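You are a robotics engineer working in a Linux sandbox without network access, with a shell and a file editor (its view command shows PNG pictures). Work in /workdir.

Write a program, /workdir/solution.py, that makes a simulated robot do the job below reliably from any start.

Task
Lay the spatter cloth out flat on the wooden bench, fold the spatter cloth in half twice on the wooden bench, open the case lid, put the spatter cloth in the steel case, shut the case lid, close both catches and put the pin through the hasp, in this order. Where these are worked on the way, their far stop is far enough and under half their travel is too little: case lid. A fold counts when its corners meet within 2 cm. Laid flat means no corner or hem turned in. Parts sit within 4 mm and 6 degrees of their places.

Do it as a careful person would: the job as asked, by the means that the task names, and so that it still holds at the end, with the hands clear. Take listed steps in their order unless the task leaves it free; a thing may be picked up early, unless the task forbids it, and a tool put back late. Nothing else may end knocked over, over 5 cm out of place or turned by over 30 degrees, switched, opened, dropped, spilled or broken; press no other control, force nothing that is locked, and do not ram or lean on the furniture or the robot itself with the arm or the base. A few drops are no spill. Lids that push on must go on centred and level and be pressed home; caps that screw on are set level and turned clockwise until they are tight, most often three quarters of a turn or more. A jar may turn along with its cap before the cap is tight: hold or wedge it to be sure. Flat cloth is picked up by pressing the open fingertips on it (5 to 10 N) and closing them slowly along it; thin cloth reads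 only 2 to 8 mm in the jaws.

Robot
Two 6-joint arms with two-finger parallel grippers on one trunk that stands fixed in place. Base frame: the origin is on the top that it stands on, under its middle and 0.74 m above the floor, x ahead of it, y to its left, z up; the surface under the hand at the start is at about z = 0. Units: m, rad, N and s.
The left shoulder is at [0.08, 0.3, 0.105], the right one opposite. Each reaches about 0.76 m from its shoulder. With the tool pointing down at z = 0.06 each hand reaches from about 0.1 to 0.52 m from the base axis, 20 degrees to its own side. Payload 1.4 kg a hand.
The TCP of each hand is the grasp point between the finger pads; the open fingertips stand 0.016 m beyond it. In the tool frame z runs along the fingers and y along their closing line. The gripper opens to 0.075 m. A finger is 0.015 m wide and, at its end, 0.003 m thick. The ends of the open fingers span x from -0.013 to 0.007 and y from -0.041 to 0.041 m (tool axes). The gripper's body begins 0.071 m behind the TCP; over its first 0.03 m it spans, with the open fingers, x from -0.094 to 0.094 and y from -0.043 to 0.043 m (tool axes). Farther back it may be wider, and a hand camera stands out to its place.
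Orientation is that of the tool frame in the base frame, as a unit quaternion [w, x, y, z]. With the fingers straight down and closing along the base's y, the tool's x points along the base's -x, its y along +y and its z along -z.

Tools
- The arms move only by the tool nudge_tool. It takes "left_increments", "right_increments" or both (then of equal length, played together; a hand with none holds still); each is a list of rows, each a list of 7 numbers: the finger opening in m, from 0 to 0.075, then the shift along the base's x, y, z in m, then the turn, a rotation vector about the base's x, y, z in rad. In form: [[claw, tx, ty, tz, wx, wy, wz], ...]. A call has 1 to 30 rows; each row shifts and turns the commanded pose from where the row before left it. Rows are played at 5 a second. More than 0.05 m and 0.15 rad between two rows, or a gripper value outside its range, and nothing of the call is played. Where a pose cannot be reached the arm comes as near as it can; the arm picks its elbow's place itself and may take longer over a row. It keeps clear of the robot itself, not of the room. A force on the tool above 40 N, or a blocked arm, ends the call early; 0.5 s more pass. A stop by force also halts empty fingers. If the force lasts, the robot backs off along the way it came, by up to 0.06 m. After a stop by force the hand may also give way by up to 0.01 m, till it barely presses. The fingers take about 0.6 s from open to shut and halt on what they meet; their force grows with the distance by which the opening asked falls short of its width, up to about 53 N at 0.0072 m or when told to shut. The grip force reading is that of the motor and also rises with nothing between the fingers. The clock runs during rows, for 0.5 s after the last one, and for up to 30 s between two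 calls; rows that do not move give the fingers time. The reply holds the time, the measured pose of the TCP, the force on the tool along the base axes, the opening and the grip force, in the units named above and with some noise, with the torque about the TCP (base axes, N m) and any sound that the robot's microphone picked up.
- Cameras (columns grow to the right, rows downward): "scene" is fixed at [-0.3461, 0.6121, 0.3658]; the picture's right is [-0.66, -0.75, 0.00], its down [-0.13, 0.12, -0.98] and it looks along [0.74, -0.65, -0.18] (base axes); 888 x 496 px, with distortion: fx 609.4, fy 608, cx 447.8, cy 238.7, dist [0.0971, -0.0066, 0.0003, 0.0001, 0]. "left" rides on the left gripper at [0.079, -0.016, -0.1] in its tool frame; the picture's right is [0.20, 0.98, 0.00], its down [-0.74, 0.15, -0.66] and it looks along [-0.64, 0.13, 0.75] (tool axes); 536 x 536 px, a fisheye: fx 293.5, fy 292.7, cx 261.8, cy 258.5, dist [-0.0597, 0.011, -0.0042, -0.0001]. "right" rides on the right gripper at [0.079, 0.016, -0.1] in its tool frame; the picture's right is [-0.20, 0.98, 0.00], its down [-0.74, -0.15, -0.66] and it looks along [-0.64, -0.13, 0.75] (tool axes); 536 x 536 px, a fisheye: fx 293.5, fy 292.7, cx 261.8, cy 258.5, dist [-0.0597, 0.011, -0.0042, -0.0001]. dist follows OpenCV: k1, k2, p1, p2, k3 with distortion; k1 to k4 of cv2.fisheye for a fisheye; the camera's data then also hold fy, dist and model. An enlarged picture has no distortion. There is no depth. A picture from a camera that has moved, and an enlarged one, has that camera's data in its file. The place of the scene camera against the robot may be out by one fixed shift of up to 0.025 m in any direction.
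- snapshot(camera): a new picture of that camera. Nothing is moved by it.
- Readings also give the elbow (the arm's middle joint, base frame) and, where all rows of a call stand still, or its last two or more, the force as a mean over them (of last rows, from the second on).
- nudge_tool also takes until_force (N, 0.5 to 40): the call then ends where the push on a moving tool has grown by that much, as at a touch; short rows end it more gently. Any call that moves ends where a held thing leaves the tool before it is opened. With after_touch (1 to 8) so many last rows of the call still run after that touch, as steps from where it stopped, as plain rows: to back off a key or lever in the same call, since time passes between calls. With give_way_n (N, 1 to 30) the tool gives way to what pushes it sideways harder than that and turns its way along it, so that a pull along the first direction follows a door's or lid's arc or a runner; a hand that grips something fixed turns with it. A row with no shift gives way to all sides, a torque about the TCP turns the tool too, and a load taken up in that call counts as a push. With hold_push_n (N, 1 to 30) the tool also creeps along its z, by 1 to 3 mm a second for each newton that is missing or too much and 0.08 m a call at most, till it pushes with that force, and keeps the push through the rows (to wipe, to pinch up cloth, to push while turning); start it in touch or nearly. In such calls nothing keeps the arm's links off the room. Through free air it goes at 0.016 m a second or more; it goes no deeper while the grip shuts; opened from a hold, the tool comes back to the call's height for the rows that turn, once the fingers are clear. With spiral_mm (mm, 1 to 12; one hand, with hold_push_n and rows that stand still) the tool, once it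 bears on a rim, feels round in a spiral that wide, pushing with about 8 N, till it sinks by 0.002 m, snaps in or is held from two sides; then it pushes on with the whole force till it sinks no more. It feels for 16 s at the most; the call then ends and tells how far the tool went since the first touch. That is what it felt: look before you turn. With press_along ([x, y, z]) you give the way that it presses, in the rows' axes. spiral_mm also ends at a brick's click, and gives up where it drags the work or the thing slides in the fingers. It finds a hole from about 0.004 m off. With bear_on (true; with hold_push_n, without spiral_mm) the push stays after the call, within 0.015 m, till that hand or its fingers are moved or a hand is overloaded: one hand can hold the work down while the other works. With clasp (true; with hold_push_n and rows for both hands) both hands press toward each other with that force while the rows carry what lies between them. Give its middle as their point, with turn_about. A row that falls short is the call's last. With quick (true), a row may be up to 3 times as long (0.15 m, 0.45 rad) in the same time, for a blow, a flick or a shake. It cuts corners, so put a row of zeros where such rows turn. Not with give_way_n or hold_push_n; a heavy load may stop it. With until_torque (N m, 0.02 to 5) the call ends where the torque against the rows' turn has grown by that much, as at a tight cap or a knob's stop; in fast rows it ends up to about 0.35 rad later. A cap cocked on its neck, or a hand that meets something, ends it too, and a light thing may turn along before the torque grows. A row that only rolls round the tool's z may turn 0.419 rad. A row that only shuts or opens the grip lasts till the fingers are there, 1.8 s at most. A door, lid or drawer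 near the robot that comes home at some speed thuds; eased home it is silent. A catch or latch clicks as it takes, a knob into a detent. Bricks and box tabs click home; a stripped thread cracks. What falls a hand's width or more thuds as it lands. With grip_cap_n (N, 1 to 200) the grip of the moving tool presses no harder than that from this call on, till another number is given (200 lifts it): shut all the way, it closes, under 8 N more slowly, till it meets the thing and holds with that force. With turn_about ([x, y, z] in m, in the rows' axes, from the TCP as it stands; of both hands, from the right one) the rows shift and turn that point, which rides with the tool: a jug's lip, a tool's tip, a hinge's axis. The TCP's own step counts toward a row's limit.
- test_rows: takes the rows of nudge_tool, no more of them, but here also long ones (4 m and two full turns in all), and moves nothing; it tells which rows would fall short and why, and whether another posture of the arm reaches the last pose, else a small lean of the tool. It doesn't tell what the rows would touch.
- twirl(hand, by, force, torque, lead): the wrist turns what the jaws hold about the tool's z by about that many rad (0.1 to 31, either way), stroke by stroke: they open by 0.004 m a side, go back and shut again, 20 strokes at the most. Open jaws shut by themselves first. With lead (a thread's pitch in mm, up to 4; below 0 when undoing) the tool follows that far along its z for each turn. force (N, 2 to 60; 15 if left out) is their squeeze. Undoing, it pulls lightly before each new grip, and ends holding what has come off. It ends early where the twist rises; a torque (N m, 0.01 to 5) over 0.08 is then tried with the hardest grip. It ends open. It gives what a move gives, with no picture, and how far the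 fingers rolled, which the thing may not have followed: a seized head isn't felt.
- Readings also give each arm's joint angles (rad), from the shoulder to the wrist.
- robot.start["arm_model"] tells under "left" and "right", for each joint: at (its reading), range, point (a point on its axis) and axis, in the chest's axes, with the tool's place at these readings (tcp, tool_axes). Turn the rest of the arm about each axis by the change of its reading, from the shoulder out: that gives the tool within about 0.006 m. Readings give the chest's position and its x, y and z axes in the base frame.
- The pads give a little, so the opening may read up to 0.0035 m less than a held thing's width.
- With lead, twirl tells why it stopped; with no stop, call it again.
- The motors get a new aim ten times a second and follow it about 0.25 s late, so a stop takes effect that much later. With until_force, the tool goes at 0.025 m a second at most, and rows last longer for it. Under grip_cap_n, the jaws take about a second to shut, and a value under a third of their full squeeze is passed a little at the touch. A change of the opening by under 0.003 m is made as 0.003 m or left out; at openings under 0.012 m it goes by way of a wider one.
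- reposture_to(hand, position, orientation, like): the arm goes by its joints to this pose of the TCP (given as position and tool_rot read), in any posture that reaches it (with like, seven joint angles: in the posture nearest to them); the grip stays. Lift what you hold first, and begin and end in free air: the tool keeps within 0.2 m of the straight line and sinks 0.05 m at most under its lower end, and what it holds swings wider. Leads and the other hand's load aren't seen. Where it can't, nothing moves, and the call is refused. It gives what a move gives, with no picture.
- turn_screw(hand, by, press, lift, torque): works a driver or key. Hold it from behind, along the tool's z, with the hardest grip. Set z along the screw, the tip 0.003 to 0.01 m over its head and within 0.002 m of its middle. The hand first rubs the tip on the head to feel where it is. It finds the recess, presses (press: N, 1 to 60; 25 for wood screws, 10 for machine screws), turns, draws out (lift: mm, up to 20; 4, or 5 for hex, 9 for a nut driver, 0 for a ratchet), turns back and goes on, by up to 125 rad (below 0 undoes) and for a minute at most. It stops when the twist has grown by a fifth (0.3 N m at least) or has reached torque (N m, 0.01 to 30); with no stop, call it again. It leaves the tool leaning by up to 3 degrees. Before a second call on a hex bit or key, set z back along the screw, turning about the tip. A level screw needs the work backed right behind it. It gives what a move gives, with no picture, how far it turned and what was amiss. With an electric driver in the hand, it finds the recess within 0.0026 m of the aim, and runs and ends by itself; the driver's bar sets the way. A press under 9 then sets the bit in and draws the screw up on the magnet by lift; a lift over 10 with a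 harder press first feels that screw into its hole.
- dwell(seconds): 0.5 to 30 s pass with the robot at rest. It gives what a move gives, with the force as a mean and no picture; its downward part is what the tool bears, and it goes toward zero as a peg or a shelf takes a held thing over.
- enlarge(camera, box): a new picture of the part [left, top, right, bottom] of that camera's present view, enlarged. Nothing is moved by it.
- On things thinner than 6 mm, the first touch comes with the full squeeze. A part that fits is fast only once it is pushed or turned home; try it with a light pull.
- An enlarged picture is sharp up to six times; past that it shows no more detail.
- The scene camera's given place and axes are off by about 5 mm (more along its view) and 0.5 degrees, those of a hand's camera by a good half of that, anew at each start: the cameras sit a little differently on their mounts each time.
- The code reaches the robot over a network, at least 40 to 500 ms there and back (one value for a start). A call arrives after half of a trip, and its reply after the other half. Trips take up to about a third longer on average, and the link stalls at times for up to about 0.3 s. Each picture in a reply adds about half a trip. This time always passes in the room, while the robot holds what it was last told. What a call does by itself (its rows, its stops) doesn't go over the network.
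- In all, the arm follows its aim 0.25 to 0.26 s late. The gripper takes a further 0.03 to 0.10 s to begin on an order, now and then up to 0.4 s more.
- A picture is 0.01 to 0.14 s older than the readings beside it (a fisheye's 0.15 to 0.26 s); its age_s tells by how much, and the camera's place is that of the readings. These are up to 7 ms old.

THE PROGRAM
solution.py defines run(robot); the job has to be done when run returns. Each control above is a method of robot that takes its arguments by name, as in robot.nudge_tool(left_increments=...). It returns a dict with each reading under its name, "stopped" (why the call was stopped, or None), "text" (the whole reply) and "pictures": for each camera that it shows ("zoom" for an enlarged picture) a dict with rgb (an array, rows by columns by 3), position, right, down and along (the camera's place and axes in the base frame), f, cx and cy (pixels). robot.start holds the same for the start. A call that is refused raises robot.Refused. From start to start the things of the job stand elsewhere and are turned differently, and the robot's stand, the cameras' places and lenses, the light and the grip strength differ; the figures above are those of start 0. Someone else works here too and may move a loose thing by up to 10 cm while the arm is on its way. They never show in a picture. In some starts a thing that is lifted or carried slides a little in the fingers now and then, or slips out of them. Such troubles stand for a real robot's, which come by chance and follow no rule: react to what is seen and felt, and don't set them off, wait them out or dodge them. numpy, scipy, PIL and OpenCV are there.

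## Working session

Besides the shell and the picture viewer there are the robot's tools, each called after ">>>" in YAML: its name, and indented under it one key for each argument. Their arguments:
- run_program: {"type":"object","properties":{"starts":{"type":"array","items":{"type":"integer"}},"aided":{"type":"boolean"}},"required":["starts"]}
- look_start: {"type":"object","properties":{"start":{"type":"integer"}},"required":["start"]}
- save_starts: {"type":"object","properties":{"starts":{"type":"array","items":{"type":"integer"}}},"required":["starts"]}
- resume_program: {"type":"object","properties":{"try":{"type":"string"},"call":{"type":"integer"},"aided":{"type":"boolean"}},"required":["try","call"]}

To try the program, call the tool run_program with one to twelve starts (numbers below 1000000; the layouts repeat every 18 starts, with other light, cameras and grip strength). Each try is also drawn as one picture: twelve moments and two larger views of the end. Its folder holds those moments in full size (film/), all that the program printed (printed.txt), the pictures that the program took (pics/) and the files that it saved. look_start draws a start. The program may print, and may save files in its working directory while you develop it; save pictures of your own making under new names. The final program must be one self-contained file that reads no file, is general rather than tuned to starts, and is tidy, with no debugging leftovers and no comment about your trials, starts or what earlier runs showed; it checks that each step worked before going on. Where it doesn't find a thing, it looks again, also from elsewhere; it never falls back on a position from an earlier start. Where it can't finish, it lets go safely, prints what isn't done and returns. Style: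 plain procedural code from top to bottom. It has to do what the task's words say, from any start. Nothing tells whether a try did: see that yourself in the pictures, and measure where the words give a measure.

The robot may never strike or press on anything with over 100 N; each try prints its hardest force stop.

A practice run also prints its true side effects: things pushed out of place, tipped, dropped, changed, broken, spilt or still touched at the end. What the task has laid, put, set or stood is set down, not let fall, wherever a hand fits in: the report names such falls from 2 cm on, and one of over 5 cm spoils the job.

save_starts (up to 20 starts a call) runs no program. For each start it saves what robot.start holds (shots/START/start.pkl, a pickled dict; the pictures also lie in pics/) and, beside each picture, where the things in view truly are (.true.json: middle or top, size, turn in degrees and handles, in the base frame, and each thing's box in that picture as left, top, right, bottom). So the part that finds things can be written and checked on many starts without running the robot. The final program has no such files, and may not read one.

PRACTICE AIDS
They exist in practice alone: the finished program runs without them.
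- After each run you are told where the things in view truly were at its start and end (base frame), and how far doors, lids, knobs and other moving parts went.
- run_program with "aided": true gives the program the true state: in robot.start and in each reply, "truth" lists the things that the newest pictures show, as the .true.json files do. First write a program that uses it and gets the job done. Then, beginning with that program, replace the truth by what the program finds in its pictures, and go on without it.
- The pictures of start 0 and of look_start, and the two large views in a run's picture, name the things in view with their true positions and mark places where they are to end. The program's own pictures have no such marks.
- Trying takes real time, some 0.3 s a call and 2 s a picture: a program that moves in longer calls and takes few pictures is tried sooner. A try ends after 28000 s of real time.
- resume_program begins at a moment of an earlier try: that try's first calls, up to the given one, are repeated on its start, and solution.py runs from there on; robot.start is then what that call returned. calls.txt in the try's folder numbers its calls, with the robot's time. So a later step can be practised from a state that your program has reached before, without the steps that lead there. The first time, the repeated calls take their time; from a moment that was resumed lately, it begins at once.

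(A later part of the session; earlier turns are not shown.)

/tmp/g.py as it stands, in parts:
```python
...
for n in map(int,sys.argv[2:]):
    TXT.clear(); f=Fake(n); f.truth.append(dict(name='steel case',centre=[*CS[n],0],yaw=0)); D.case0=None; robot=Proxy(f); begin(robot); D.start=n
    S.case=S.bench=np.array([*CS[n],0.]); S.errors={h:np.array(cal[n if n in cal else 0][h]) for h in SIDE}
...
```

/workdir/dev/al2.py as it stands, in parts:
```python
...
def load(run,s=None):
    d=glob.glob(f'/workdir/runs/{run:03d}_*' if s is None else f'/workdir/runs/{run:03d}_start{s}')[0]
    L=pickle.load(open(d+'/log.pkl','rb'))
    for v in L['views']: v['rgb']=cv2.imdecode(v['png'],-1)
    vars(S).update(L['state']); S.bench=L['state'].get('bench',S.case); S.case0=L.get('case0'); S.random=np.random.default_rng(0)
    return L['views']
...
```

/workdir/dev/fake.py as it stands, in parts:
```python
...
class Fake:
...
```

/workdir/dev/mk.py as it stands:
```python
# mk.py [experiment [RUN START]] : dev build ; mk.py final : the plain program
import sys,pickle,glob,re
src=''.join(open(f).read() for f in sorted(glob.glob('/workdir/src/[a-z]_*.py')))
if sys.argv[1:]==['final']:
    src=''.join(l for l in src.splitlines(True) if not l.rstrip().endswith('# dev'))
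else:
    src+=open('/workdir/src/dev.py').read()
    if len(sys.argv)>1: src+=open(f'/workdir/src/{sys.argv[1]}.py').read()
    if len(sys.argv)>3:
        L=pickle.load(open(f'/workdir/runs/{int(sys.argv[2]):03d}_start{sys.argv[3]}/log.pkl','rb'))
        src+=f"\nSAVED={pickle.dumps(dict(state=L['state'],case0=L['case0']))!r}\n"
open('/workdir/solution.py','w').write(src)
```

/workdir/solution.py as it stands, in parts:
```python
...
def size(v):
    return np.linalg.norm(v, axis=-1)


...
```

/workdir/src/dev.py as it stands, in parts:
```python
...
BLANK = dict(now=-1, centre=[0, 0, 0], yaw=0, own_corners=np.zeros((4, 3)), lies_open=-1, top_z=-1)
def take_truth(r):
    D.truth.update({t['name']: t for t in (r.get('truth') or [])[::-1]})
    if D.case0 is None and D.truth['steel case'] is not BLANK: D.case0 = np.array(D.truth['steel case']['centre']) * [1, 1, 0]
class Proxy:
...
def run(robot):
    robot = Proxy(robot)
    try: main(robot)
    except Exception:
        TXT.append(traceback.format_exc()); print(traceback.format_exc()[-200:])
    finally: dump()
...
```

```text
truly, at the end (base frame, m): spatter cloth middle [0.31, -0.273, 0.018], its own corners [[0.346, -0.193, 0.001], [0.409, -0.331, 0.001], [0.328, -0.26, 0.047], [0.194, -0.226, 0.001]], 29% lying open; wooden bench top [0.295, 0.15, 0.0], turned 90.0 degrees; case lid middle [0.37, 0.038, 0.054], turned to -0.0 degrees (shut 0.0, open 102.0); steel case top [0.37, 0.045, 0.004], turned 0.0 degrees; locking pin middle [0.133, 0.003, 0.008], turned -171.0 degrees; bracket rib middle [0.435, 0.29, 0.041], turned -90.0 degrees; clamp strap middle [0.375, 0.34, 0.025], turned -90.0 degrees; clamp nut middle [0.345, 0.282, 0.022], turned -90.0 degrees; clamp strap middle [0.375, 0.396, 0.025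], turned -90.0 degrees; clamp nut middle [0.27, 0.282, 0.022], turned -90.0 degrees; heel pin middle [0.26, 0.34, 0.025], turned -90.0 degrees; heel pin middle [0.26, 0.396, 0.025], turned -90.0 degrees; box leaflet middle [0.589, -0.36, 0.133], turned -90.0 degrees; stop pin middle [0.2, 0.284, 0.035], turned -90.0 degrees; stop pin middle [0.2, 0.34, 0.035], turned -90.0 degrees; far case catch middle [0.44, -0.103, 0.03], turned to 50.0 degrees (shut 0.0, open 50.0)
truly, parts that move: case lid turns from 0 (shut) to 102 (open) degrees: -0 at the start, -0 to -0 on the way, -0 at the end; far case catch turns from 0 (shut) to 50 (open) degrees: 50 at the start, 50 to 50 on the way, 50 at the end
Traceback (most recent call last):
  File "solution.py", line 1945, in run
    robot = Proxy(robot)
  File "solution.py", line 1924, in __init__
    D.truth = {k: BLANK for k in ('spatter cloth', 'steel case', 'case lid', 'locking pin')}; take_truth(robot.start)
                                                                                              ~~~~~~~~~~^^^^^^^^^^^^^
  File "solution.py", line 1920, in take_truth
    if D.case0 is None and D.truth['steel case'] is not BLANK: D.case0 = np.array(D.truth['steel case']['centre']) * [1, 1, 0]
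                                                                                  ~~~~~~~~~~~~~~~~~~~~~^^^^^^^^^^
KeyError: 'centre'

start 112: the program crashed; ended at 0 s after 0 calls; force stops 0; side effects: none; picture: runs/027_start112/film.png
truly, at the start (base frame, m): spatter cloth middle [0.399, -0.202, 0.018], its own corners [[0.433, -0.127, 0.005], [0.494, -0.268, 0.001], [0.456, -0.222, 0.032], [0.278, -0.161, 0.001]], 29% lying open; wooden bench top [0.345, 0.2, 0.0], turned 90.0 degrees; case lid middle [0.42, 0.088, 0.054], turned to -0.0 degrees (shut 0.0, open 102.0); steel case top [0.42, 0.095, 0.004], turned 0.0 degrees; locking pin middle [0.189, 0.137, 0.008], turned 63.0 degrees; clamp nut middle [0.395, 0.332, 0.022], turned -90.0 degrees; bracket rib middle [0.485, 0.34, 0.041], turned -90.0 degrees; clamp nut middle [0.32, 0.332, 0.022], turned -90.0 degrees; clamp strap middle [0.425, 0.39, 0.025], turned -90.0 degrees; heel pin middle [0.31, 0.39, 0.025], turned -90.0 degrees; stop pin middle [0.25, 0.334, 0.035], turned -90.0 degrees; clamp strap middle [0.425, 0.446, 0.025], turned -90.0 degrees; stop pin middle [0.25, 0.39, 0.035], turned -90.0 degrees; heel pin middle [0.31, 0.446, 0.025], turned -90.0 degrees; tee weld sample middle [0.345, -0.465, 0.022], turned -90.0 degrees; butt weld sample middle [0.26, -0.439, 0.018], turned -90.0 degrees
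truly, at the end (base frame, m): spatter cloth middle [0.399, -0.202, 0.018], its own corners [[0.433, -0.127, 0.005], [0.494, -0.268, 0.001], [0.456, -0.222, 0.032], [0.278, -0.161, 0.001]], 29% lying open; wooden bench top [0.345, 0.2, 0.0], turned 90.0 degrees; case lid middle [0.42, 0.088, 0.054], turned to -0.0 degrees (shut 0.0, open 102.0); steel case top [0.42, 0.095, 0.004], turned 0.0 degrees; locking pin middle [0.189, 0.137, 0.008], turned 63.0 degrees; clamp nut middle [0.395, 0.332, 0.022], turned -90.0 degrees; bracket rib middle [0.485, 0.34, 0.041], turned -90.0 degrees; clamp nut middle [0.32, 0.332, 0.022], turned -90.0 degrees; clamp strap middle [0.425, 0.39, 0.025], turned -90.0 degrees; heel pin middle [0.31, 0.39, 0.025], turned -90.0 degrees; stop pin middle [0.25, 0.334, 0.035], turned -90.0 degrees; clamp strap middle [0.425, 0.446, 0.025], turned -90.0 degrees; stop pin middle [0.25, 0.39, 0.035], turned -90.0 degrees; heel pin middle [0.31, 0.446, 0.025], turned -90.0 degrees; tee weld sample middle [0.345, -0.465, 0.022], turned -90.0 degrees; butt weld sample middle [0.26, -0.439, 0.018], turned -90.0 degrees
truly, parts that move: case lid turns from 0 (shut) to 102 (open) degrees: -0 at the start, -0 to -0 on the way, -0 at the end
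Traceback (most recent call last):
  File "solution.py", line 1945, in run
    robot = Proxy(robot)
  File "solution.py", line 1924, in __init__
    D.truth = {k: BLANK for k in ('spatter cloth', 'steel case', 'case lid', 'locking pin')}; take_truth(robot.start)
                                                                                              ~~~~~~~~~~^^^^^^^^^^^^^
  File "solution.py", line 1920, in take_truth
    if D.case0 is None and D.truth['steel case'] is not BLANK: D.case0 = np.array(D.truth['steel case']['centre']) * [1, 1, 0]
                                                                                  ~~~~~~~~~~~~~~~~~~~~~^^^^^^^^^^
KeyError: 'centre'

start 115: the program crashed; ended at 0 s after 0 calls; force stops 0; side effects: none; picture: runs/027_start115/film.png
truly, at the start (base frame, m): spatter cloth middle [0.381, -0.283, 0.021], its own corners [[0.446, -0.232, 0.002], [0.417, -0.383, 0.001], [0.398, -0.347, 0.066], [0.313, -0.163, 0.004]], 28% lying open; wooden bench top [0.345, 0.15, 0.0], turned 90.0 degrees; case lid middle [0.42, 0.038, 0.054], turned to -0.0 degrees (shut 0.0, open 102.0); steel case top [0.42, 0.045, 0.004], turned 0.0 degrees; locking pin middle [0.248, 0.154, 0.008], turned 152.0 degrees; clamp nut middle [0.395, 0.282, 0.022], turned -90.0 degrees; clamp strap middle [0.425, 0.34, 0.025], turned -90.0 degrees; bracket rib middle [0.485, 0.29, 0.041], turned -90.0 degrees; clamp nut middle [0.32, 0.282, 0.022], turned -90.0 degrees; heel pin middle [0.31, 0.34, 0.025], turned -90.0 degrees; clamp strap middle [0.425, 0.396, 0.025], turned -90.0 degrees; heel pin middle [0.31, 0.396, 0.025], turned -90.0 degrees; stop pin middle [0.25, 0.284, 0.035], turned -90.0 degrees; stop pin middle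 [0.25, 0.34, 0.035], turned -90.0 degrees; stop pin middle [0.25, 0.396, 0.035], turned -90.0 degrees; near case catch middle [0.35, -0.103, 0.03], turned to 50.0 degrees (shut 0.0, open 50.0)
truly, at the end (base frame, m): spatter cloth middle [0.381, -0.283, 0.021], its own corners [[0.446, -0.232, 0.002], [0.417, -0.383, 0.001], [0.398, -0.347, 0.066], [0.313, -0.163, 0.004]], 28% lying open; wooden bench top [0.345, 0.15, 0.0], turned 90.0 degrees; case lid middle [0.42, 0.038, 0.054], turned to -0.0 degrees (shut 0.0, open 102.0); steel case top [0.42, 0.045, 0.004], turned 0.0 degrees; locking pin middle [0.248, 0.154, 0.008], turned 152.0 degrees; clamp nut middle [0.395, 0.282, 0.022], turned -90.0 degrees; clamp strap middle [0.425, 0.34, 0.025], turned -90.0 degrees; bracket rib middle [0.485, 0.29, 0.041], turned -90.0 degrees; clamp nut middle [0.32, 0.282, 0.022], turned -90.0 degrees; heel pin middle [0.31, 0.34, 0.025], turned -90.0 degrees; clamp strap middle [0.425, 0.396, 0.025], turned -90.0 degrees; heel pin middle [0.31, 0.396, 0.025], turned -90.0 degrees; stop pin middle [0.25, 0.284, 0.035], turned -90.0 degrees; stop pin middle [0.25, 0.34, 0.035], turned -90.0 degrees; stop pin middle [0.25, 0.396, 0.035], turned -90.0 degrees; near case catch middle [0.35, -0.103, 0.03], turned to 50.0 degrees (shut 0.0, open 50.0)
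truly, parts that move: case lid turns from 0 (shut) to 102 (open) degrees: -0 at the start, -0 to -0 on the way, -0 at the end; near case catch turns from 0 (shut) to 50 (open) degrees: 50 at the start, 50 to 50 on the way, 50 at the end
Traceback (most recent call last):
  File "solution.py", line 1945, in run
    robot = Proxy(robot)
  File "solution.py", line 1924, in __init__
    D.truth = {k: BLANK for k in ('spatter cloth', 'steel case', 'case lid', 'locking pin')}; take_truth(robot.start)
                                                                                              ~~~~~~~~~~^^^^^^^^^^^^^
  File "solution.py", line 1920, in take_truth
    if D.case0 is None and D.truth['steel case'] is not BLANK: D.case0 = np.array(D.truth['steel case']['centre']) * [1, 1, 0]
                                                                                  ~~~~~~~~~~~~~~~~~~~~~^^^^^^^^^^
KeyError: 'centre'

start 116: the program crashed; ended at 0 s after 0 calls; force stops 0; side effects: none; picture: runs/027_start116/film.png
truly, at the start (base frame, m): spatter cloth middle [0.272, -0.174, 0.015], its own corners [[0.309, -0.096, 0.001], [0.373, -0.231, 0.002], [0.261, -0.129, 0.036], [0.171, -0.112, 0.001]], 30% lying open; wooden bench top [0.245, 0.25, 0.0], turned 90.0 degrees; case lid middle [0.32, 0.138, 0.054], turned to -0.0 degrees (shut 0.0, open 102.0); steel case top [0.32, 0.145, 0.004], turned 0.0 degrees; locking pin middle [0.156, 0.009, 0.008], turned -34.0 degrees; bracket rib middle [0.385, 0.39, 0.041], turned -90.0 degrees; box leaflet middle [0.539, -0.26, 0.133], turned -90.0 degrees; clamp nut middle [0.295, 0.382, 0.022], turned -90.0 degrees; clamp strap middle [0.325, 0.44, 0.025], turned -90.0 degrees; steel case middle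 [0.306, 0.133, 0.025], turned 0.0 degrees; clamp nut middle [0.22, 0.382, 0.022], turned -90.0 degrees; tee weld sample middle [0.245, -0.415, 0.022], turned -90.0 degrees; clamp strap middle [0.325, 0.496, 0.025], turned -90.0 degrees; heel pin middle [0.21, 0.44, 0.025], turned -90.0 degrees; corner weld sample middle [0.245, -0.495, 0.022], turned -90.0 degrees; heel pin middle [0.21, 0.496, 0.025], turned -90.0 degrees
truly, at the end (base frame, m): spatter cloth middle [0.272, -0.174, 0.015], its own corners [[0.309, -0.096, 0.001], [0.373, -0.231, 0.002], [0.261, -0.129, 0.036], [0.171, -0.112, 0.001]], 30% lying open; wooden bench top [0.245, 0.25, 0.0], turned 90.0 degrees; case lid middle [0.32, 0.138, 0.054], turned to -0.0 degrees (shut 0.0, open 102.0); steel case top [0.32, 0.145, 0.004], turned 0.0 degrees; locking pin middle [0.156, 0.009, 0.008], turned -34.0 degrees; bracket rib middle [0.385, 0.39, 0.041], turned -90.0 degrees; box leaflet middle [0.539, -0.26, 0.133], turned -90.0 degrees; clamp nut middle [0.295, 0.382, 0.022], turned -90.0 degrees; clamp strap middle [0.325, 0.44, 0.025], turned -90.0 degrees; steel case middle [0.306, 0.133, 0.025], turned 0.0 degrees; clamp nut middle [0.22, 0.382, 0.022], turned -90.0 degrees; tee weld sample middle [0.245, -0.415, 0.022], turned -90.0 degrees; clamp strap middle [0.325, 0.496, 0.025], turned -90.0 degrees; heel pin middle [0.21, 0.44, 0.025], turned -90.0 degrees; corner weld sample middle [0.245, -0.495, 0.022], turned -90.0 degrees; heel pin middle [0.21, 0.496, 0.025], turned -90.0 degrees
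truly, parts that move: case lid turns from 0 (shut) to 102 (open) degrees: -0 at the start, -0 to -0 on the way, -0 at the end
Traceback (most recent call last):
  File "solution.py", line 1945, in run
    robot = Proxy(robot)
  File "solution.py", line 1924, in __init__
    D.truth = {k: BLANK for k in ('spatter cloth', 'steel case', 'case lid', 'locking pin')}; take_truth(robot.start)
                                                                                              ~~~~~~~~~~^^^^^^^^^^^^^
  File "solution.py", line 1920, in take_truth
    if D.case0 is None and D.truth['steel case'] is not BLANK: D.case0 = np.array(D.truth['steel case']['centre']) * [1, 1, 0]
                                                                                  ~~~~~~~~~~~~~~~~~~~~~^^^^^^^^^^
KeyError: 'centre'

start 117: the program crashed; ended at 0 s after 0 calls; force stops 0; side effects: none; picture: runs/027_start117/film.png
truly, at the start (base frame, m): spatter cloth middle [0.333, -0.223, 0.017], its own corners [[0.349, -0.159, 0.001], [0.426, -0.289, 0.001], [0.328, -0.169, 0.022], [0.223, -0.171, 0.001]], 27% lying open; wooden bench top [0.295, 0.2, 0.0], turned 90.0 degrees; case lid middle [0.37, 0.088, 0.054], turned to -0.0 degrees (shut 0.0, open 102.0); steel case top [0.37, 0.095, 0.004], turned 0.0 degrees; locking pin middle [0.316, -0.084, 0.008], turned -116.0 degrees; bracket rib middle [0.435, 0.34, 0.041], turned -90.0 degrees; clamp nut middle [0.345, 0.332, 0.022], turned -90.0 degrees; clamp strap middle [0.375, 0.39, 0.025], turned -90.0 degrees; clamp nut middle [0.27, 0.332, 0.022], turned -90.0 degrees; clamp strap middle [0.375, 0.446, 0.025], turned -90.0 degrees; heel pin middle [0.26, 0.39, 0.025], turned -90.0 degrees; box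 leaflet middle [0.589, -0.31, 0.133], turned -90.0 degrees; heel pin middle [0.26, 0.446, 0.025], turned -90.0 degrees; tee weld sample middle [0.295, -0.465, 0.022], turned -90.0 degrees; steel case middle [0.356, 0.083, 0.025], turned 0.0 degrees; butt weld sample middle [0.21, -0.439, 0.018], turned -90.0 degrees
truly, at the end (base frame, m): spatter cloth middle [0.333, -0.223, 0.017], its own corners [[0.349, -0.159, 0.001], [0.426, -0.289, 0.001], [0.328, -0.169, 0.022], [0.223, -0.171, 0.001]], 27% lying open; wooden bench top [0.295, 0.2, 0.0], turned 90.0 degrees; case lid middle [0.37, 0.088, 0.054], turned to -0.0 degrees (shut 0.0, open 102.0); steel case top [0.37, 0.095, 0.004], turned 0.0 degrees; locking pin middle [0.316, -0.084, 0.008], turned -116.0 degrees; bracket rib middle [0.435, 0.34, 0.041], turned -90.0 degrees; clamp nut middle [0.345, 0.332, 0.022], turned -90.0 degrees; clamp strap middle [0.375, 0.39, 0.025], turned -90.0 degrees; clamp nut middle [0.27, 0.332, 0.022], turned -90.0 degrees; clamp strap middle [0.375, 0.446, 0.025], turned -90.0 degrees; heel pin middle [0.26, 0.39, 0.025], turned -90.0 degrees; box leaflet middle [0.589, -0.31, 0.133], turned -90.0 degrees; heel pin middle [0.26, 0.446, 0.025], turned -90.0 degrees; tee weld sample middle [0.295, -0.465, 0.022], turned -90.0 degrees; steel case middle [0.356, 0.083, 0.025], turned 0.0 degrees; butt weld sample middle [0.21, -0.439, 0.018], turned -90.0 degrees
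truly, parts that move: case lid turns from 0 (shut) to 102 (open) degrees: -0 at the start, -0 to -0 on the way, -0 at the end
Traceback (most recent call last):
  File "solution.py", line 1945, in run
    robot = Proxy(robot)
  File "solution.py", line 1924, in __init__
    D.truth = {k: BLANK for k in ('spatter cloth', 'steel case', 'case lid', 'locking pin')}; take_truth(robot.start)
                                                                                              ~~~~~~~~~~^^^^^^^^^^^^^
  File "solution.py", line 1920, in take_truth
    if D.case0 is None and D.truth['steel case'] is not BLANK: D.case0 = np.array(D.truth['steel case']['centre']) * [1, 1, 0]
                                                                                  ~~~~~~~~~~~~~~~~~~~~~^^^^^^^^^^
KeyError: 'centre'

start 118: the program crashed; ended at 0 s after 0 calls; force stops 0; side effects: none; picture: runs/027_start118/film.png
truly, at the start (base frame, m): spatter cloth middle [0.332, -0.211, 0.019], its own corners [[0.383, -0.148, 0.001], [0.397, -0.301, 0.001], [0.374, -0.216, 0.053], [0.266, -0.121, 0.001]], 27% lying open; wooden bench top [0.345, 0.2, 0.0], turned 90.0 degrees; case lid middle [0.42, 0.088, 0.054], turned to -0.0 degrees (shut 0.0, open 102.0); steel case top [0.42, 0.095, 0.004], turned 0.0 degrees; clamp nut middle [0.395, 0.332, 0.022], turned -90.0 degrees; bracket rib middle [0.485, 0.34, 0.041], turned -90.0 degrees; clamp nut middle [0.32, 0.332, 0.022], turned -90.0 degrees; clamp strap middle [0.425, 0.39, 0.025], turned -90.0 degrees; heel pin middle [0.31, 0.39, 0.025], turned -90.0 degrees; stop pin middle [0.25, 0.334, 0.035], turned -90.0 degrees; clamp strap middle [0.425, 0.446, 0.025], turned -90.0 degrees; stop pin middle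 [0.25, 0.39, 0.035], turned -90.0 degrees; heel pin middle [0.31, 0.446, 0.025], turned -90.0 degrees; tee weld sample middle [0.345, -0.465, 0.022], turned -90.0 degrees; butt weld sample middle [0.26, -0.439, 0.018], turned -90.0 degrees; stop pin middle [0.25, 0.446, 0.035], turned -90.0 degrees
truly, at the end (base frame, m): spatter cloth middle [0.332, -0.211, 0.019], its own corners [[0.383, -0.148, 0.001], [0.397, -0.301, 0.001], [0.374, -0.216, 0.053], [0.266, -0.121, 0.001]], 27% lying open; wooden bench top [0.345, 0.2, 0.0], turned 90.0 degrees; case lid middle [0.42, 0.088, 0.054], turned to -0.0 degrees (shut 0.0, open 102.0); steel case top [0.42, 0.095, 0.004], turned 0.0 degrees; clamp nut middle [0.395, 0.332, 0.022], turned -90.0 degrees; bracket rib middle [0.485, 0.34, 0.041], turned -90.0 degrees; clamp nut middle [0.32, 0.332, 0.022], turned -90.0 degrees; clamp strap middle [0.425, 0.39, 0.025], turned -90.0 degrees; heel pin middle [0.31, 0.39, 0.025], turned -90.0 degrees; stop pin middle [0.25, 0.334, 0.035], turned -90.0 degrees; clamp strap middle [0.425, 0.446, 0.025], turned -90.0 degrees; stop pin middle [0.25, 0.39, 0.035], turned -90.0 degrees; heel pin middle [0.31, 0.446, 0.025], turned -90.0 degrees; tee weld sample middle [0.345, -0.465, 0.022], turned -90.0 degrees; butt weld sample middle [0.26, -0.439, 0.018], turned -90.0 degrees; stop pin middle [0.25, 0.446, 0.035], turned -90.0 degrees
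truly, parts that move: case lid turns from 0 (shut) to 102 (open) degrees: -0 at the start, -0 to -0 on the way, -0 at the end
Traceback (most recent call last):
  File "solution.py", line 1945, in run
    robot = Proxy(robot)
  File "solution.py", line 1924, in __init__
    D.truth = {k: BLANK for k in ('spatter cloth', 'steel case', 'case lid', 'locking pin')}; take_truth(robot.start)
                                                                                              ~~~~~~~~~~^^^^^^^^^^^^^
  File "solution.py", line 1920, in take_truth
    if D.case0 is None and D.truth['steel case'] is not BLANK: D.case0 = np.array(D.truth['steel case']['centre']) * [1, 1, 0]
                                                                                  ~~~~~~~~~~~~~~~~~~~~~^^^^^^^^^^
KeyError: 'centre'

start 120: the program crashed; ended at 0 s after 0 calls; force stops 0; side effects: none; picture: runs/027_start120/film.png
truly, at the start (base frame, m): spatter cloth middle [0.366, -0.316, 0.015], its own corners [[0.4, -0.227, 0.001], [0.465, -0.373, 0.002], [0.353, -0.283, 0.035], [0.268, -0.251, 0.001]], 31% lying open; wooden bench top [0.345, 0.15, 0.0], turned 90.0 degrees; case lid middle [0.42, 0.038, 0.054], turned to -0.0 degrees (shut 0.0, open 102.0); steel case top [0.42, 0.045, 0.004], turned 0.0 degrees; locking pin middle [0.244, 0.079, 0.008], turned 52.0 degrees; clamp nut middle [0.395, 0.282, 0.022], turned -90.0 degrees; clamp strap middle [0.425, 0.34, 0.025], turned -90.0 degrees; bracket rib middle [0.485, 0.29, 0.041], turned -90.0 degrees; clamp nut middle [0.32, 0.282, 0.022], turned -90.0 degrees; heel pin middle [0.31, 0.34, 0.025], turned -90.0 degrees; clamp strap middle [0.425, 0.396, 0.025], turned -90.0 degrees; heel pin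 middle [0.31, 0.396, 0.025], turned -90.0 degrees; stop pin middle [0.25, 0.284, 0.035], turned -90.0 degrees; stop pin middle [0.25, 0.34, 0.035], turned -90.0 degrees; stop pin middle [0.25, 0.396, 0.035], turned -90.0 degrees; near case catch middle [0.35, -0.103, 0.03], turned to 50.0 degrees (shut 0.0, open 50.0)
truly, at the end (base frame, m): spatter cloth middle [0.366, -0.316, 0.015], its own corners [[0.4, -0.227, 0.001], [0.465, -0.373, 0.002], [0.353, -0.283, 0.035], [0.268, -0.251, 0.001]], 31% lying open; wooden bench top [0.345, 0.15, 0.0], turned 90.0 degrees; case lid middle [0.42, 0.038, 0.054], turned to -0.0 degrees (shut 0.0, open 102.0); steel case top [0.42, 0.045, 0.004], turned 0.0 degrees; locking pin middle [0.244, 0.079, 0.008], turned 52.0 degrees; clamp nut middle [0.395, 0.282, 0.022], turned -90.0 degrees; clamp strap middle [0.425, 0.34, 0.025], turned -90.0 degrees; bracket rib middle [0.485, 0.29, 0.041], turned -90.0 degrees; clamp nut middle [0.32, 0.282, 0.022], turned -90.0 degrees; heel pin middle [0.31, 0.34, 0.025], turned -90.0 degrees; clamp strap middle [0.425, 0.396, 0.025], turned -90.0 degrees; heel pin middle [0.31, 0.396, 0.025], turned -90.0 degrees; stop pin middle [0.25, 0.284, 0.035], turned -90.0 degrees; stop pin middle [0.25, 0.34, 0.035], turned -90.0 degrees; stop pin middle [0.25, 0.396, 0.035], turned -90.0 degrees; near case catch middle [0.35, -0.103, 0.03], turned to 50.0 degrees (shut 0.0, open 50.0)
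truly, parts that move: case lid turns from 0 (shut) to 102 (open) degrees: -0 at the start, -0 to -0 on the way, -0 at the end; near case catch turns from 0 (shut) to 50 (open) degrees: 50 at the start, 50 to 50 on the way, 50 at the end
Traceback (most recent call last):
  File "solution.py", line 1945, in run
    robot = Proxy(robot)
  File "solution.py", line 1924, in __init__
    D.truth = {k: BLANK for k in ('spatter cloth', 'steel case', 'case lid', 'locking pin')}; take_truth(robot.start)
                                                                                              ~~~~~~~~~~^^^^^^^^^^^^^
  File "solution.py", line 1920, in take_truth
    if D.case0 is None and D.truth['steel case'] is not BLANK: D.case0 = np.array(D.truth['steel case']['centre']) * [1, 1, 0]
                                                                                  ~~~~~~~~~~~~~~~~~~~~~^^^^^^^^^^
KeyError: 'centre'

start 121: the program crashed; ended at 0 s after 0 calls; force stops 0; side effects: none; picture: runs/027_start121/film.png
truly, at the start (base frame, m): spatter cloth middle [0.361, -0.21, 0.019], its own corners [[0.395, -0.155, 0.001], [0.424, -0.295, 0.001], [0.381, -0.17, 0.022], [0.274, -0.135, 0.001]], 24% lying open; wooden bench top [0.295, 0.25, 0.0], turned 90.0 degrees; case lid middle [0.37, 0.138, 0.054], turned to -0.0 degrees (shut 0.0, open 102.0); steel case top [0.37, 0.145, 0.004], turned 0.0 degrees; locking pin middle [0.31, -0.034, 0.008], turned -85.0 degrees; bracket rib middle [0.435, 0.39, 0.041], turned -90.0 degrees; clamp nut middle [0.345, 0.382, 0.022], turned -90.0 degrees; clamp strap middle [0.375, 0.44, 0.025], turned -90.0 degrees; clamp nut middle [0.27, 0.382, 0.022], turned -90.0 degrees; tee weld sample middle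 [0.295, -0.415, 0.022], turned -90.0 degrees; steel case middle [0.356, 0.133, 0.025], turned 0.0 degrees; box leaflet middle [0.589, -0.26, 0.133], turned -90.0 degrees; heel pin middle [0.26, 0.44, 0.025], turned -90.0 degrees; clamp strap middle [0.375, 0.496, 0.025], turned -90.0 degrees; butt weld sample middle [0.21, -0.389, 0.018], turned -90.0 degrees; corner weld sample middle [0.295, -0.495, 0.022], turned -90.0 degrees
truly, at the end (base frame, m): spatter cloth middle [0.361, -0.21, 0.019], its own corners [[0.395, -0.155, 0.001], [0.424, -0.295, 0.001], [0.381, -0.17, 0.022], [0.274, -0.135, 0.001]], 24% lying open; wooden bench top [0.295, 0.25, 0.0], turned 90.0 degrees; case lid middle [0.37, 0.138, 0.054], turned to -0.0 degrees (shut 0.0, open 102.0); steel case top [0.37, 0.145, 0.004], turned 0.0 degrees; locking pin middle [0.31, -0.034, 0.008], turned -85.0 degrees; bracket rib middle [0.435, 0.39, 0.041], turned -90.0 degrees; clamp nut middle [0.345, 0.382, 0.022], turned -90.0 degrees; clamp strap middle [0.375, 0.44, 0.025], turned -90.0 degrees; clamp nut middle [0.27, 0.382, 0.022], turned -90.0 degrees; tee weld sample middle [0.295, -0.415, 0.022], turned -90.0 degrees; steel case middle [0.356, 0.133, 0.025], turned 0.0 degrees; box leaflet middle [0.589, -0.26, 0.133], turned -90.0 degrees; heel pin middle [0.26, 0.44, 0.025], turned -90.0 degrees; clamp strap middle [0.375, 0.496, 0.025], turned -90.0 degrees; butt weld sample middle [0.21, -0.389, 0.018], turned -90.0 degrees; corner weld sample middle [0.295, -0.495, 0.022], turned -90.0 degrees
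truly, parts that move: case lid turns from 0 (shut) to 102 (open) degrees: -0 at the start, -0 to -0 on the way, -0 at the end
Traceback (most recent call last):
  File "solution.py", line 1945, in run
    robot = Proxy(robot)
  File "solution.py", line 1924, in __init__
    D.truth = {k: BLANK for k in ('spatter cloth', 'steel case', 'case lid', 'locking pin')}; take_truth(robot.start)
                                                                                              ~~~~~~~~~~^^^^^^^^^^^^^
  File "solution.py", line 1920, in take_truth
    if D.case0 is None and D.truth['steel case'] is not BLANK: D.case0 = np.array(D.truth['steel case']['centre']) * [1, 1, 0]
                                                                                  ~~~~~~~~~~~~~~~~~~~~~^^^^^^^^^^
KeyError: 'centre'

start 125: the program crashed; ended at 0 s after 0 calls; force stops 0; side effects: none; picture: runs/027_start125/film.png
truly, at the start (base frame, m): spatter cloth middle [0.3, -0.147, 0.019], its own corners [[0.337, -0.094, 0.001], [0.374, -0.229, 0.001], [0.361, -0.15, 0.062], [0.203, -0.057, 0.001]], 27% lying open; wooden bench top [0.245, 0.3, 0.0], turned 90.0 degrees; case lid middle [0.32, 0.188, 0.054], turned to -0.0 degrees (shut 0.0, open 102.0); steel case top [0.32, 0.195, 0.004], turned 0.0 degrees; locking pin middle [0.078, 0.104, 0.008], turned -110.0 degrees; bracket rib middle [0.385, 0.44, 0.041], turned -90.0 degrees; box leaflet middle [0.539, -0.21, 0.133], turned -90.0 degrees; steel case middle [0.306, 0.183, 0.025], turned 0.0 degrees; clamp nut middle [0.295, 0.432, 0.022], turned -90.0 degrees; tee weld sample middle [0.245, -0.365, 0.022], turned -90.0 degrees; clamp strap middle [0.325, 0.49, 0.025], turned -90.0 degrees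; corner weld sample middle [0.245, -0.445, 0.022], turned -90.0 degrees; clamp nut middle [0.22, 0.432, 0.022], turned -90.0 degrees; far case catch middle [0.39, 0.047, 0.03], turned to 50.0 degrees (shut 0.0, open 50.0); butt weld sample middle [0.16, -0.339, 0.018], turned -90.0 degrees; clamp strap middle [0.325, 0.546, 0.025], turned -90.0 degrees
truly, at the end (base frame, m): spatter cloth middle [0.3, -0.147, 0.019], its own corners [[0.337, -0.094, 0.001], [0.374, -0.229, 0.001], [0.361, -0.15, 0.062], [0.203, -0.057, 0.001]], 27% lying open; wooden bench top [0.245, 0.3, 0.0], turned 90.0 degrees; case lid middle [0.32, 0.188, 0.054], turned to -0.0 degrees (shut 0.0, open 102.0); steel case top [0.32, 0.195, 0.004], turned 0.0 degrees; locking pin middle [0.078, 0.104, 0.008], turned -110.0 degrees; bracket rib middle [0.385, 0.44, 0.041], turned -90.0 degrees; box leaflet middle [0.539, -0.21, 0.133], turned -90.0 degrees; steel case middle [0.306, 0.183, 0.025], turned 0.0 degrees; clamp nut middle [0.295, 0.432, 0.022], turned -90.0 degrees; tee weld sample middle [0.245, -0.365, 0.022], turned -90.0 degrees; clamp strap middle [0.325, 0.49, 0.025], turned -90.0 degrees; corner weld sample middle [0.245, -0.445, 0.022], turned -90.0 degrees; clamp nut middle [0.22, 0.432, 0.022], turned -90.0 degrees; far case catch middle [0.39, 0.047, 0.03], turned to 50.0 degrees (shut 0.0, open 50.0); butt weld sample middle [0.16, -0.339, 0.018], turned -90.0 degrees; clamp strap middle [0.325, 0.546, 0.025], turned -90.0 degrees
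truly, parts that move: case lid turns from 0 (shut) to 102 (open) degrees: -0 at the start, -0 to -0 on the way, -0 at the end; far case catch turns from 0 (shut) to 50 (open) degrees: 50 at the start, 50 to 50 on the way, 50 at the end
Traceback (most recent call last):
  File "solution.py", line 1945, in run
    robot = Proxy(robot)
  File "solution.py", line 1924, in __init__
    D.truth = {k: BLANK for k in ('spatter cloth', 'steel case', 'case lid', 'locking pin')}; take_truth(robot.start)
                                                                                              ~~~~~~~~~~^^^^^^^^^^^^^
  File "solution.py", line 1920, in take_truth
    if D.case0 is None and D.truth['steel case'] is not BLANK: D.case0 = np.array(D.truth['steel case']['centre']) * [1, 1, 0]
                                                                                  ~~~~~~~~~~~~~~~~~~~~~^^^^^^^^^^
KeyError: 'centre'
```

```bash
cd /workdir; python3 - <<'E'
import json,glob
for f in glob.glob('shots/1/pics/*.true.json'):
    d=json.load(open(f)); d=d if isinstance(d,list) else d.get('things',d)
    for t in d:
        if t['name'] in('steel case','case lid','locking pin','far case catch'): print({k:v for k,v in t.items() if k!='box'})
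    break
s=open('src/dev.py').read()
s=s.replace("""    D.truth.update({t['name']: t for t in (r.get('truth') or [])[::-1]})
""","""    for t in (r.get('truth') or [])[::-1]:
        if t['name'] == 'steel case':
            k = [k for k in t if k.startswith('top') and np.size(t[k]) == 3]
            if not k: continue
            t = dict(t, centre=t[k[0]])
        D.truth[t['name']] = {**BLANK, **t}
""")
open('src/dev.py','w').write(s)
E
sed -i "s/dict(name='steel case',centre=/dict(name='steel case',top=/" /tmp/g.py
python3 dev/mk.py; cat > /tmp/f.py <<'E'
exec(open('/workdir/dev/fake.py').read().split("if __name__")[0])
exec(compile(open('/workdir/solution.py').read(),'/workdir/solution.py','exec')); os.chdir('/tmp'); fingertip_pixels=lambda v:[]
f=Fake(1); d=json.load(open(glob.glob('/workdir/shots/1/pics/*scene*.true.json')[0])); f.start['truth']=d if isinstance(d,list) else d['things']; D.start=None
LIMIT=170; t=time.time(); run(f); print(D.case0,time.time()-t); print('\n'.join(l[:140] for l in TXT if '    ' not in l[:36] and 'view' not in l)[:1500])
E
python3 /tmp/f.py
```

```text
{'name': 'case lid', 'centre': [0.32, 0.088, 0.054], 'handles': [[0.32, 0.03, 0.081]], 'moves': 'turns', 'axis': [-1.0, 0.0, 0.0], 'pivot': [0.32, 0.21, 0.05], 'now': -0.0, 'shut_open': [0.0, 102.0]}
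{'name': 'steel case', 'top': [0.32, 0.095, 0.004], 'size': [0.212, 0.212], 'yaw': 0.0}
{'name': 'locking pin', 'centre': [0.138, 0.087, 0.008], 'size': [0.015, 0.015, 0.05], 'yaw': -28.0, 'tilt': 90, 'foot_top_z': [0.0, 0.015]}
{'name': 'steel case', 'centre': [0.306, 0.083, 0.025], 'size': [0.252, 0.247, 0.05], 'yaw': 0.0, 'tilt': 0, 'foot_top_z': [0.0, 0.05]}
{'name': 'far case catch', 'centre': [0.39, -0.053, 0.03], 'handles': [[0.39, -0.07, 0.033]], 'moves': 'turns', 'axis': [1.0, 0.0, 0.0], 'pivot': [0.39, -0.023, 0.015], 'now': 50.0, 'shut_open': [0.0, 50.0]}
 > LIMIT and not getattr(D, 'over', 0): D.over = 1; raise RuntimeError('time')
                                                                           ^^^^^^^^^^^^^^^^^^^^^^^^^^
RuntimeError: time

[0.32  0.095 0.   ] 30.249956369400024
[49 t=75 w=17] case [0.32,0.095,0.0001] left over [0.1262,0.1583,0.1655] 20
[52 t=80 w=18] pin? [-0.1869,-0.0451,0.0075] 0.6497 58 0.01167
[53 t=80 w=19] pin? [-0.1869,-0.0451,0.0075] 0.6497 58 0.01167
[53 t=80 w=19] pin [0.1417,0.0634,0.0075] 57.59 0
[60 t=91 w=22] STATE flat 0.9 0.002 [[-0.12,-0.2,0.001],[0.05,-0.25,0.001],[-0.0,-0.39,0.001],[-0.12,-0.47,0.001]] pairs mm [177.0,144.0,270
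[60 t=91 w=22] flat? 0.3151 [0.1409,0.1856,0.1603,0.1922] [0.2315,0.2508]
[60 t=91 w=22] turn 1.389 0.006755
[76 t=117 w=25] STATE turned 0.9 0.002 [[-0.12,-0.2,0.001],[0.05,-0.25,0.001],[-0.0,-0.39,0.001],[-0.12,-0.47,0.001]] pairs mm [177.0,144.0,
[76 t=117 w=25] to_turn 1.208
[76 t=117 w=25] turn 1.389 0.006751
[92 t=144 w=28] STATE turned 0.9 0.002 [[-0.12,-0.2,0.001],[0.05,-0.25,0.001],[-0.0,-0.39,0.001],[-0.12,-0.47,0.001]] pairs mm [177.0,144.0,
[92 t=144 w=28] to_turn 1.208
[92 t=144 w=28] turn 1.389 0.006745
```

```bash
cd /workdir; ls; ls src dev; python3 dev/mk.py; wc -l solution.py src/*.py; ls runs | tail -5
```

```text
dev
pics
runs
shots
solution.py
src
start0
dev:
a.png
a1.png
a2.png
al.py
al2.py
b.png
ba.py
ba0.pkl
ba2.pkl
ba7.pkl
body.py
brief.sh
cal.pkl
cal2.pkl
e1.py
e2.py
e3.py
e4.py
e5.py
e6.py
e7.py
e8.py
e9.py
fake.py
fit.py
fit2.py
fit3.py
kin.py
lib0.py
lib1.py
lib2.py
m0.png
m2.png
masks.pkl
mk.py
mk2.py
mont.py
r.sh
savecal.py
setv.sh
sfm.py
sfm0.pkl
sfm2.pkl
sfm7.pkl
st20.pkl
sum.py
t1.py
t10.py
t2.py
t3.py
t4.py
t5.py
t6.py
t7.py
t8.py
t9.py
tie.py
tie0.pkl
tie2.pkl
tie7.pkl
v15.py
v15b.py
v15c.py
v15d.py
v16.py
v17.py
v18.py
v19.py
v20.py
v21.py
v22.py
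v23.py
v24.py
v25.py
vc.py
vis0.py
vv.py

src:
a_geom.py
b_calib.py
c_move.py
d_hold.py
dev.py
e_see.py
f_flat.py
g_fold.py
h_case.py
old
z_main.py
  1967 solution.py
   169 src/a_geom.py
   117 src/b_calib.py
   358 src/c_move.py
   162 src/d_hold.py
    68 src/dev.py
   225 src/e_see.py
   324 src/f_flat.py
   169 src/g_fold.py
   350 src/h_case.py
    25 src/z_main.py
  3934 total
027_start117
027_start118
027_start120
027_start121
027_start125
```

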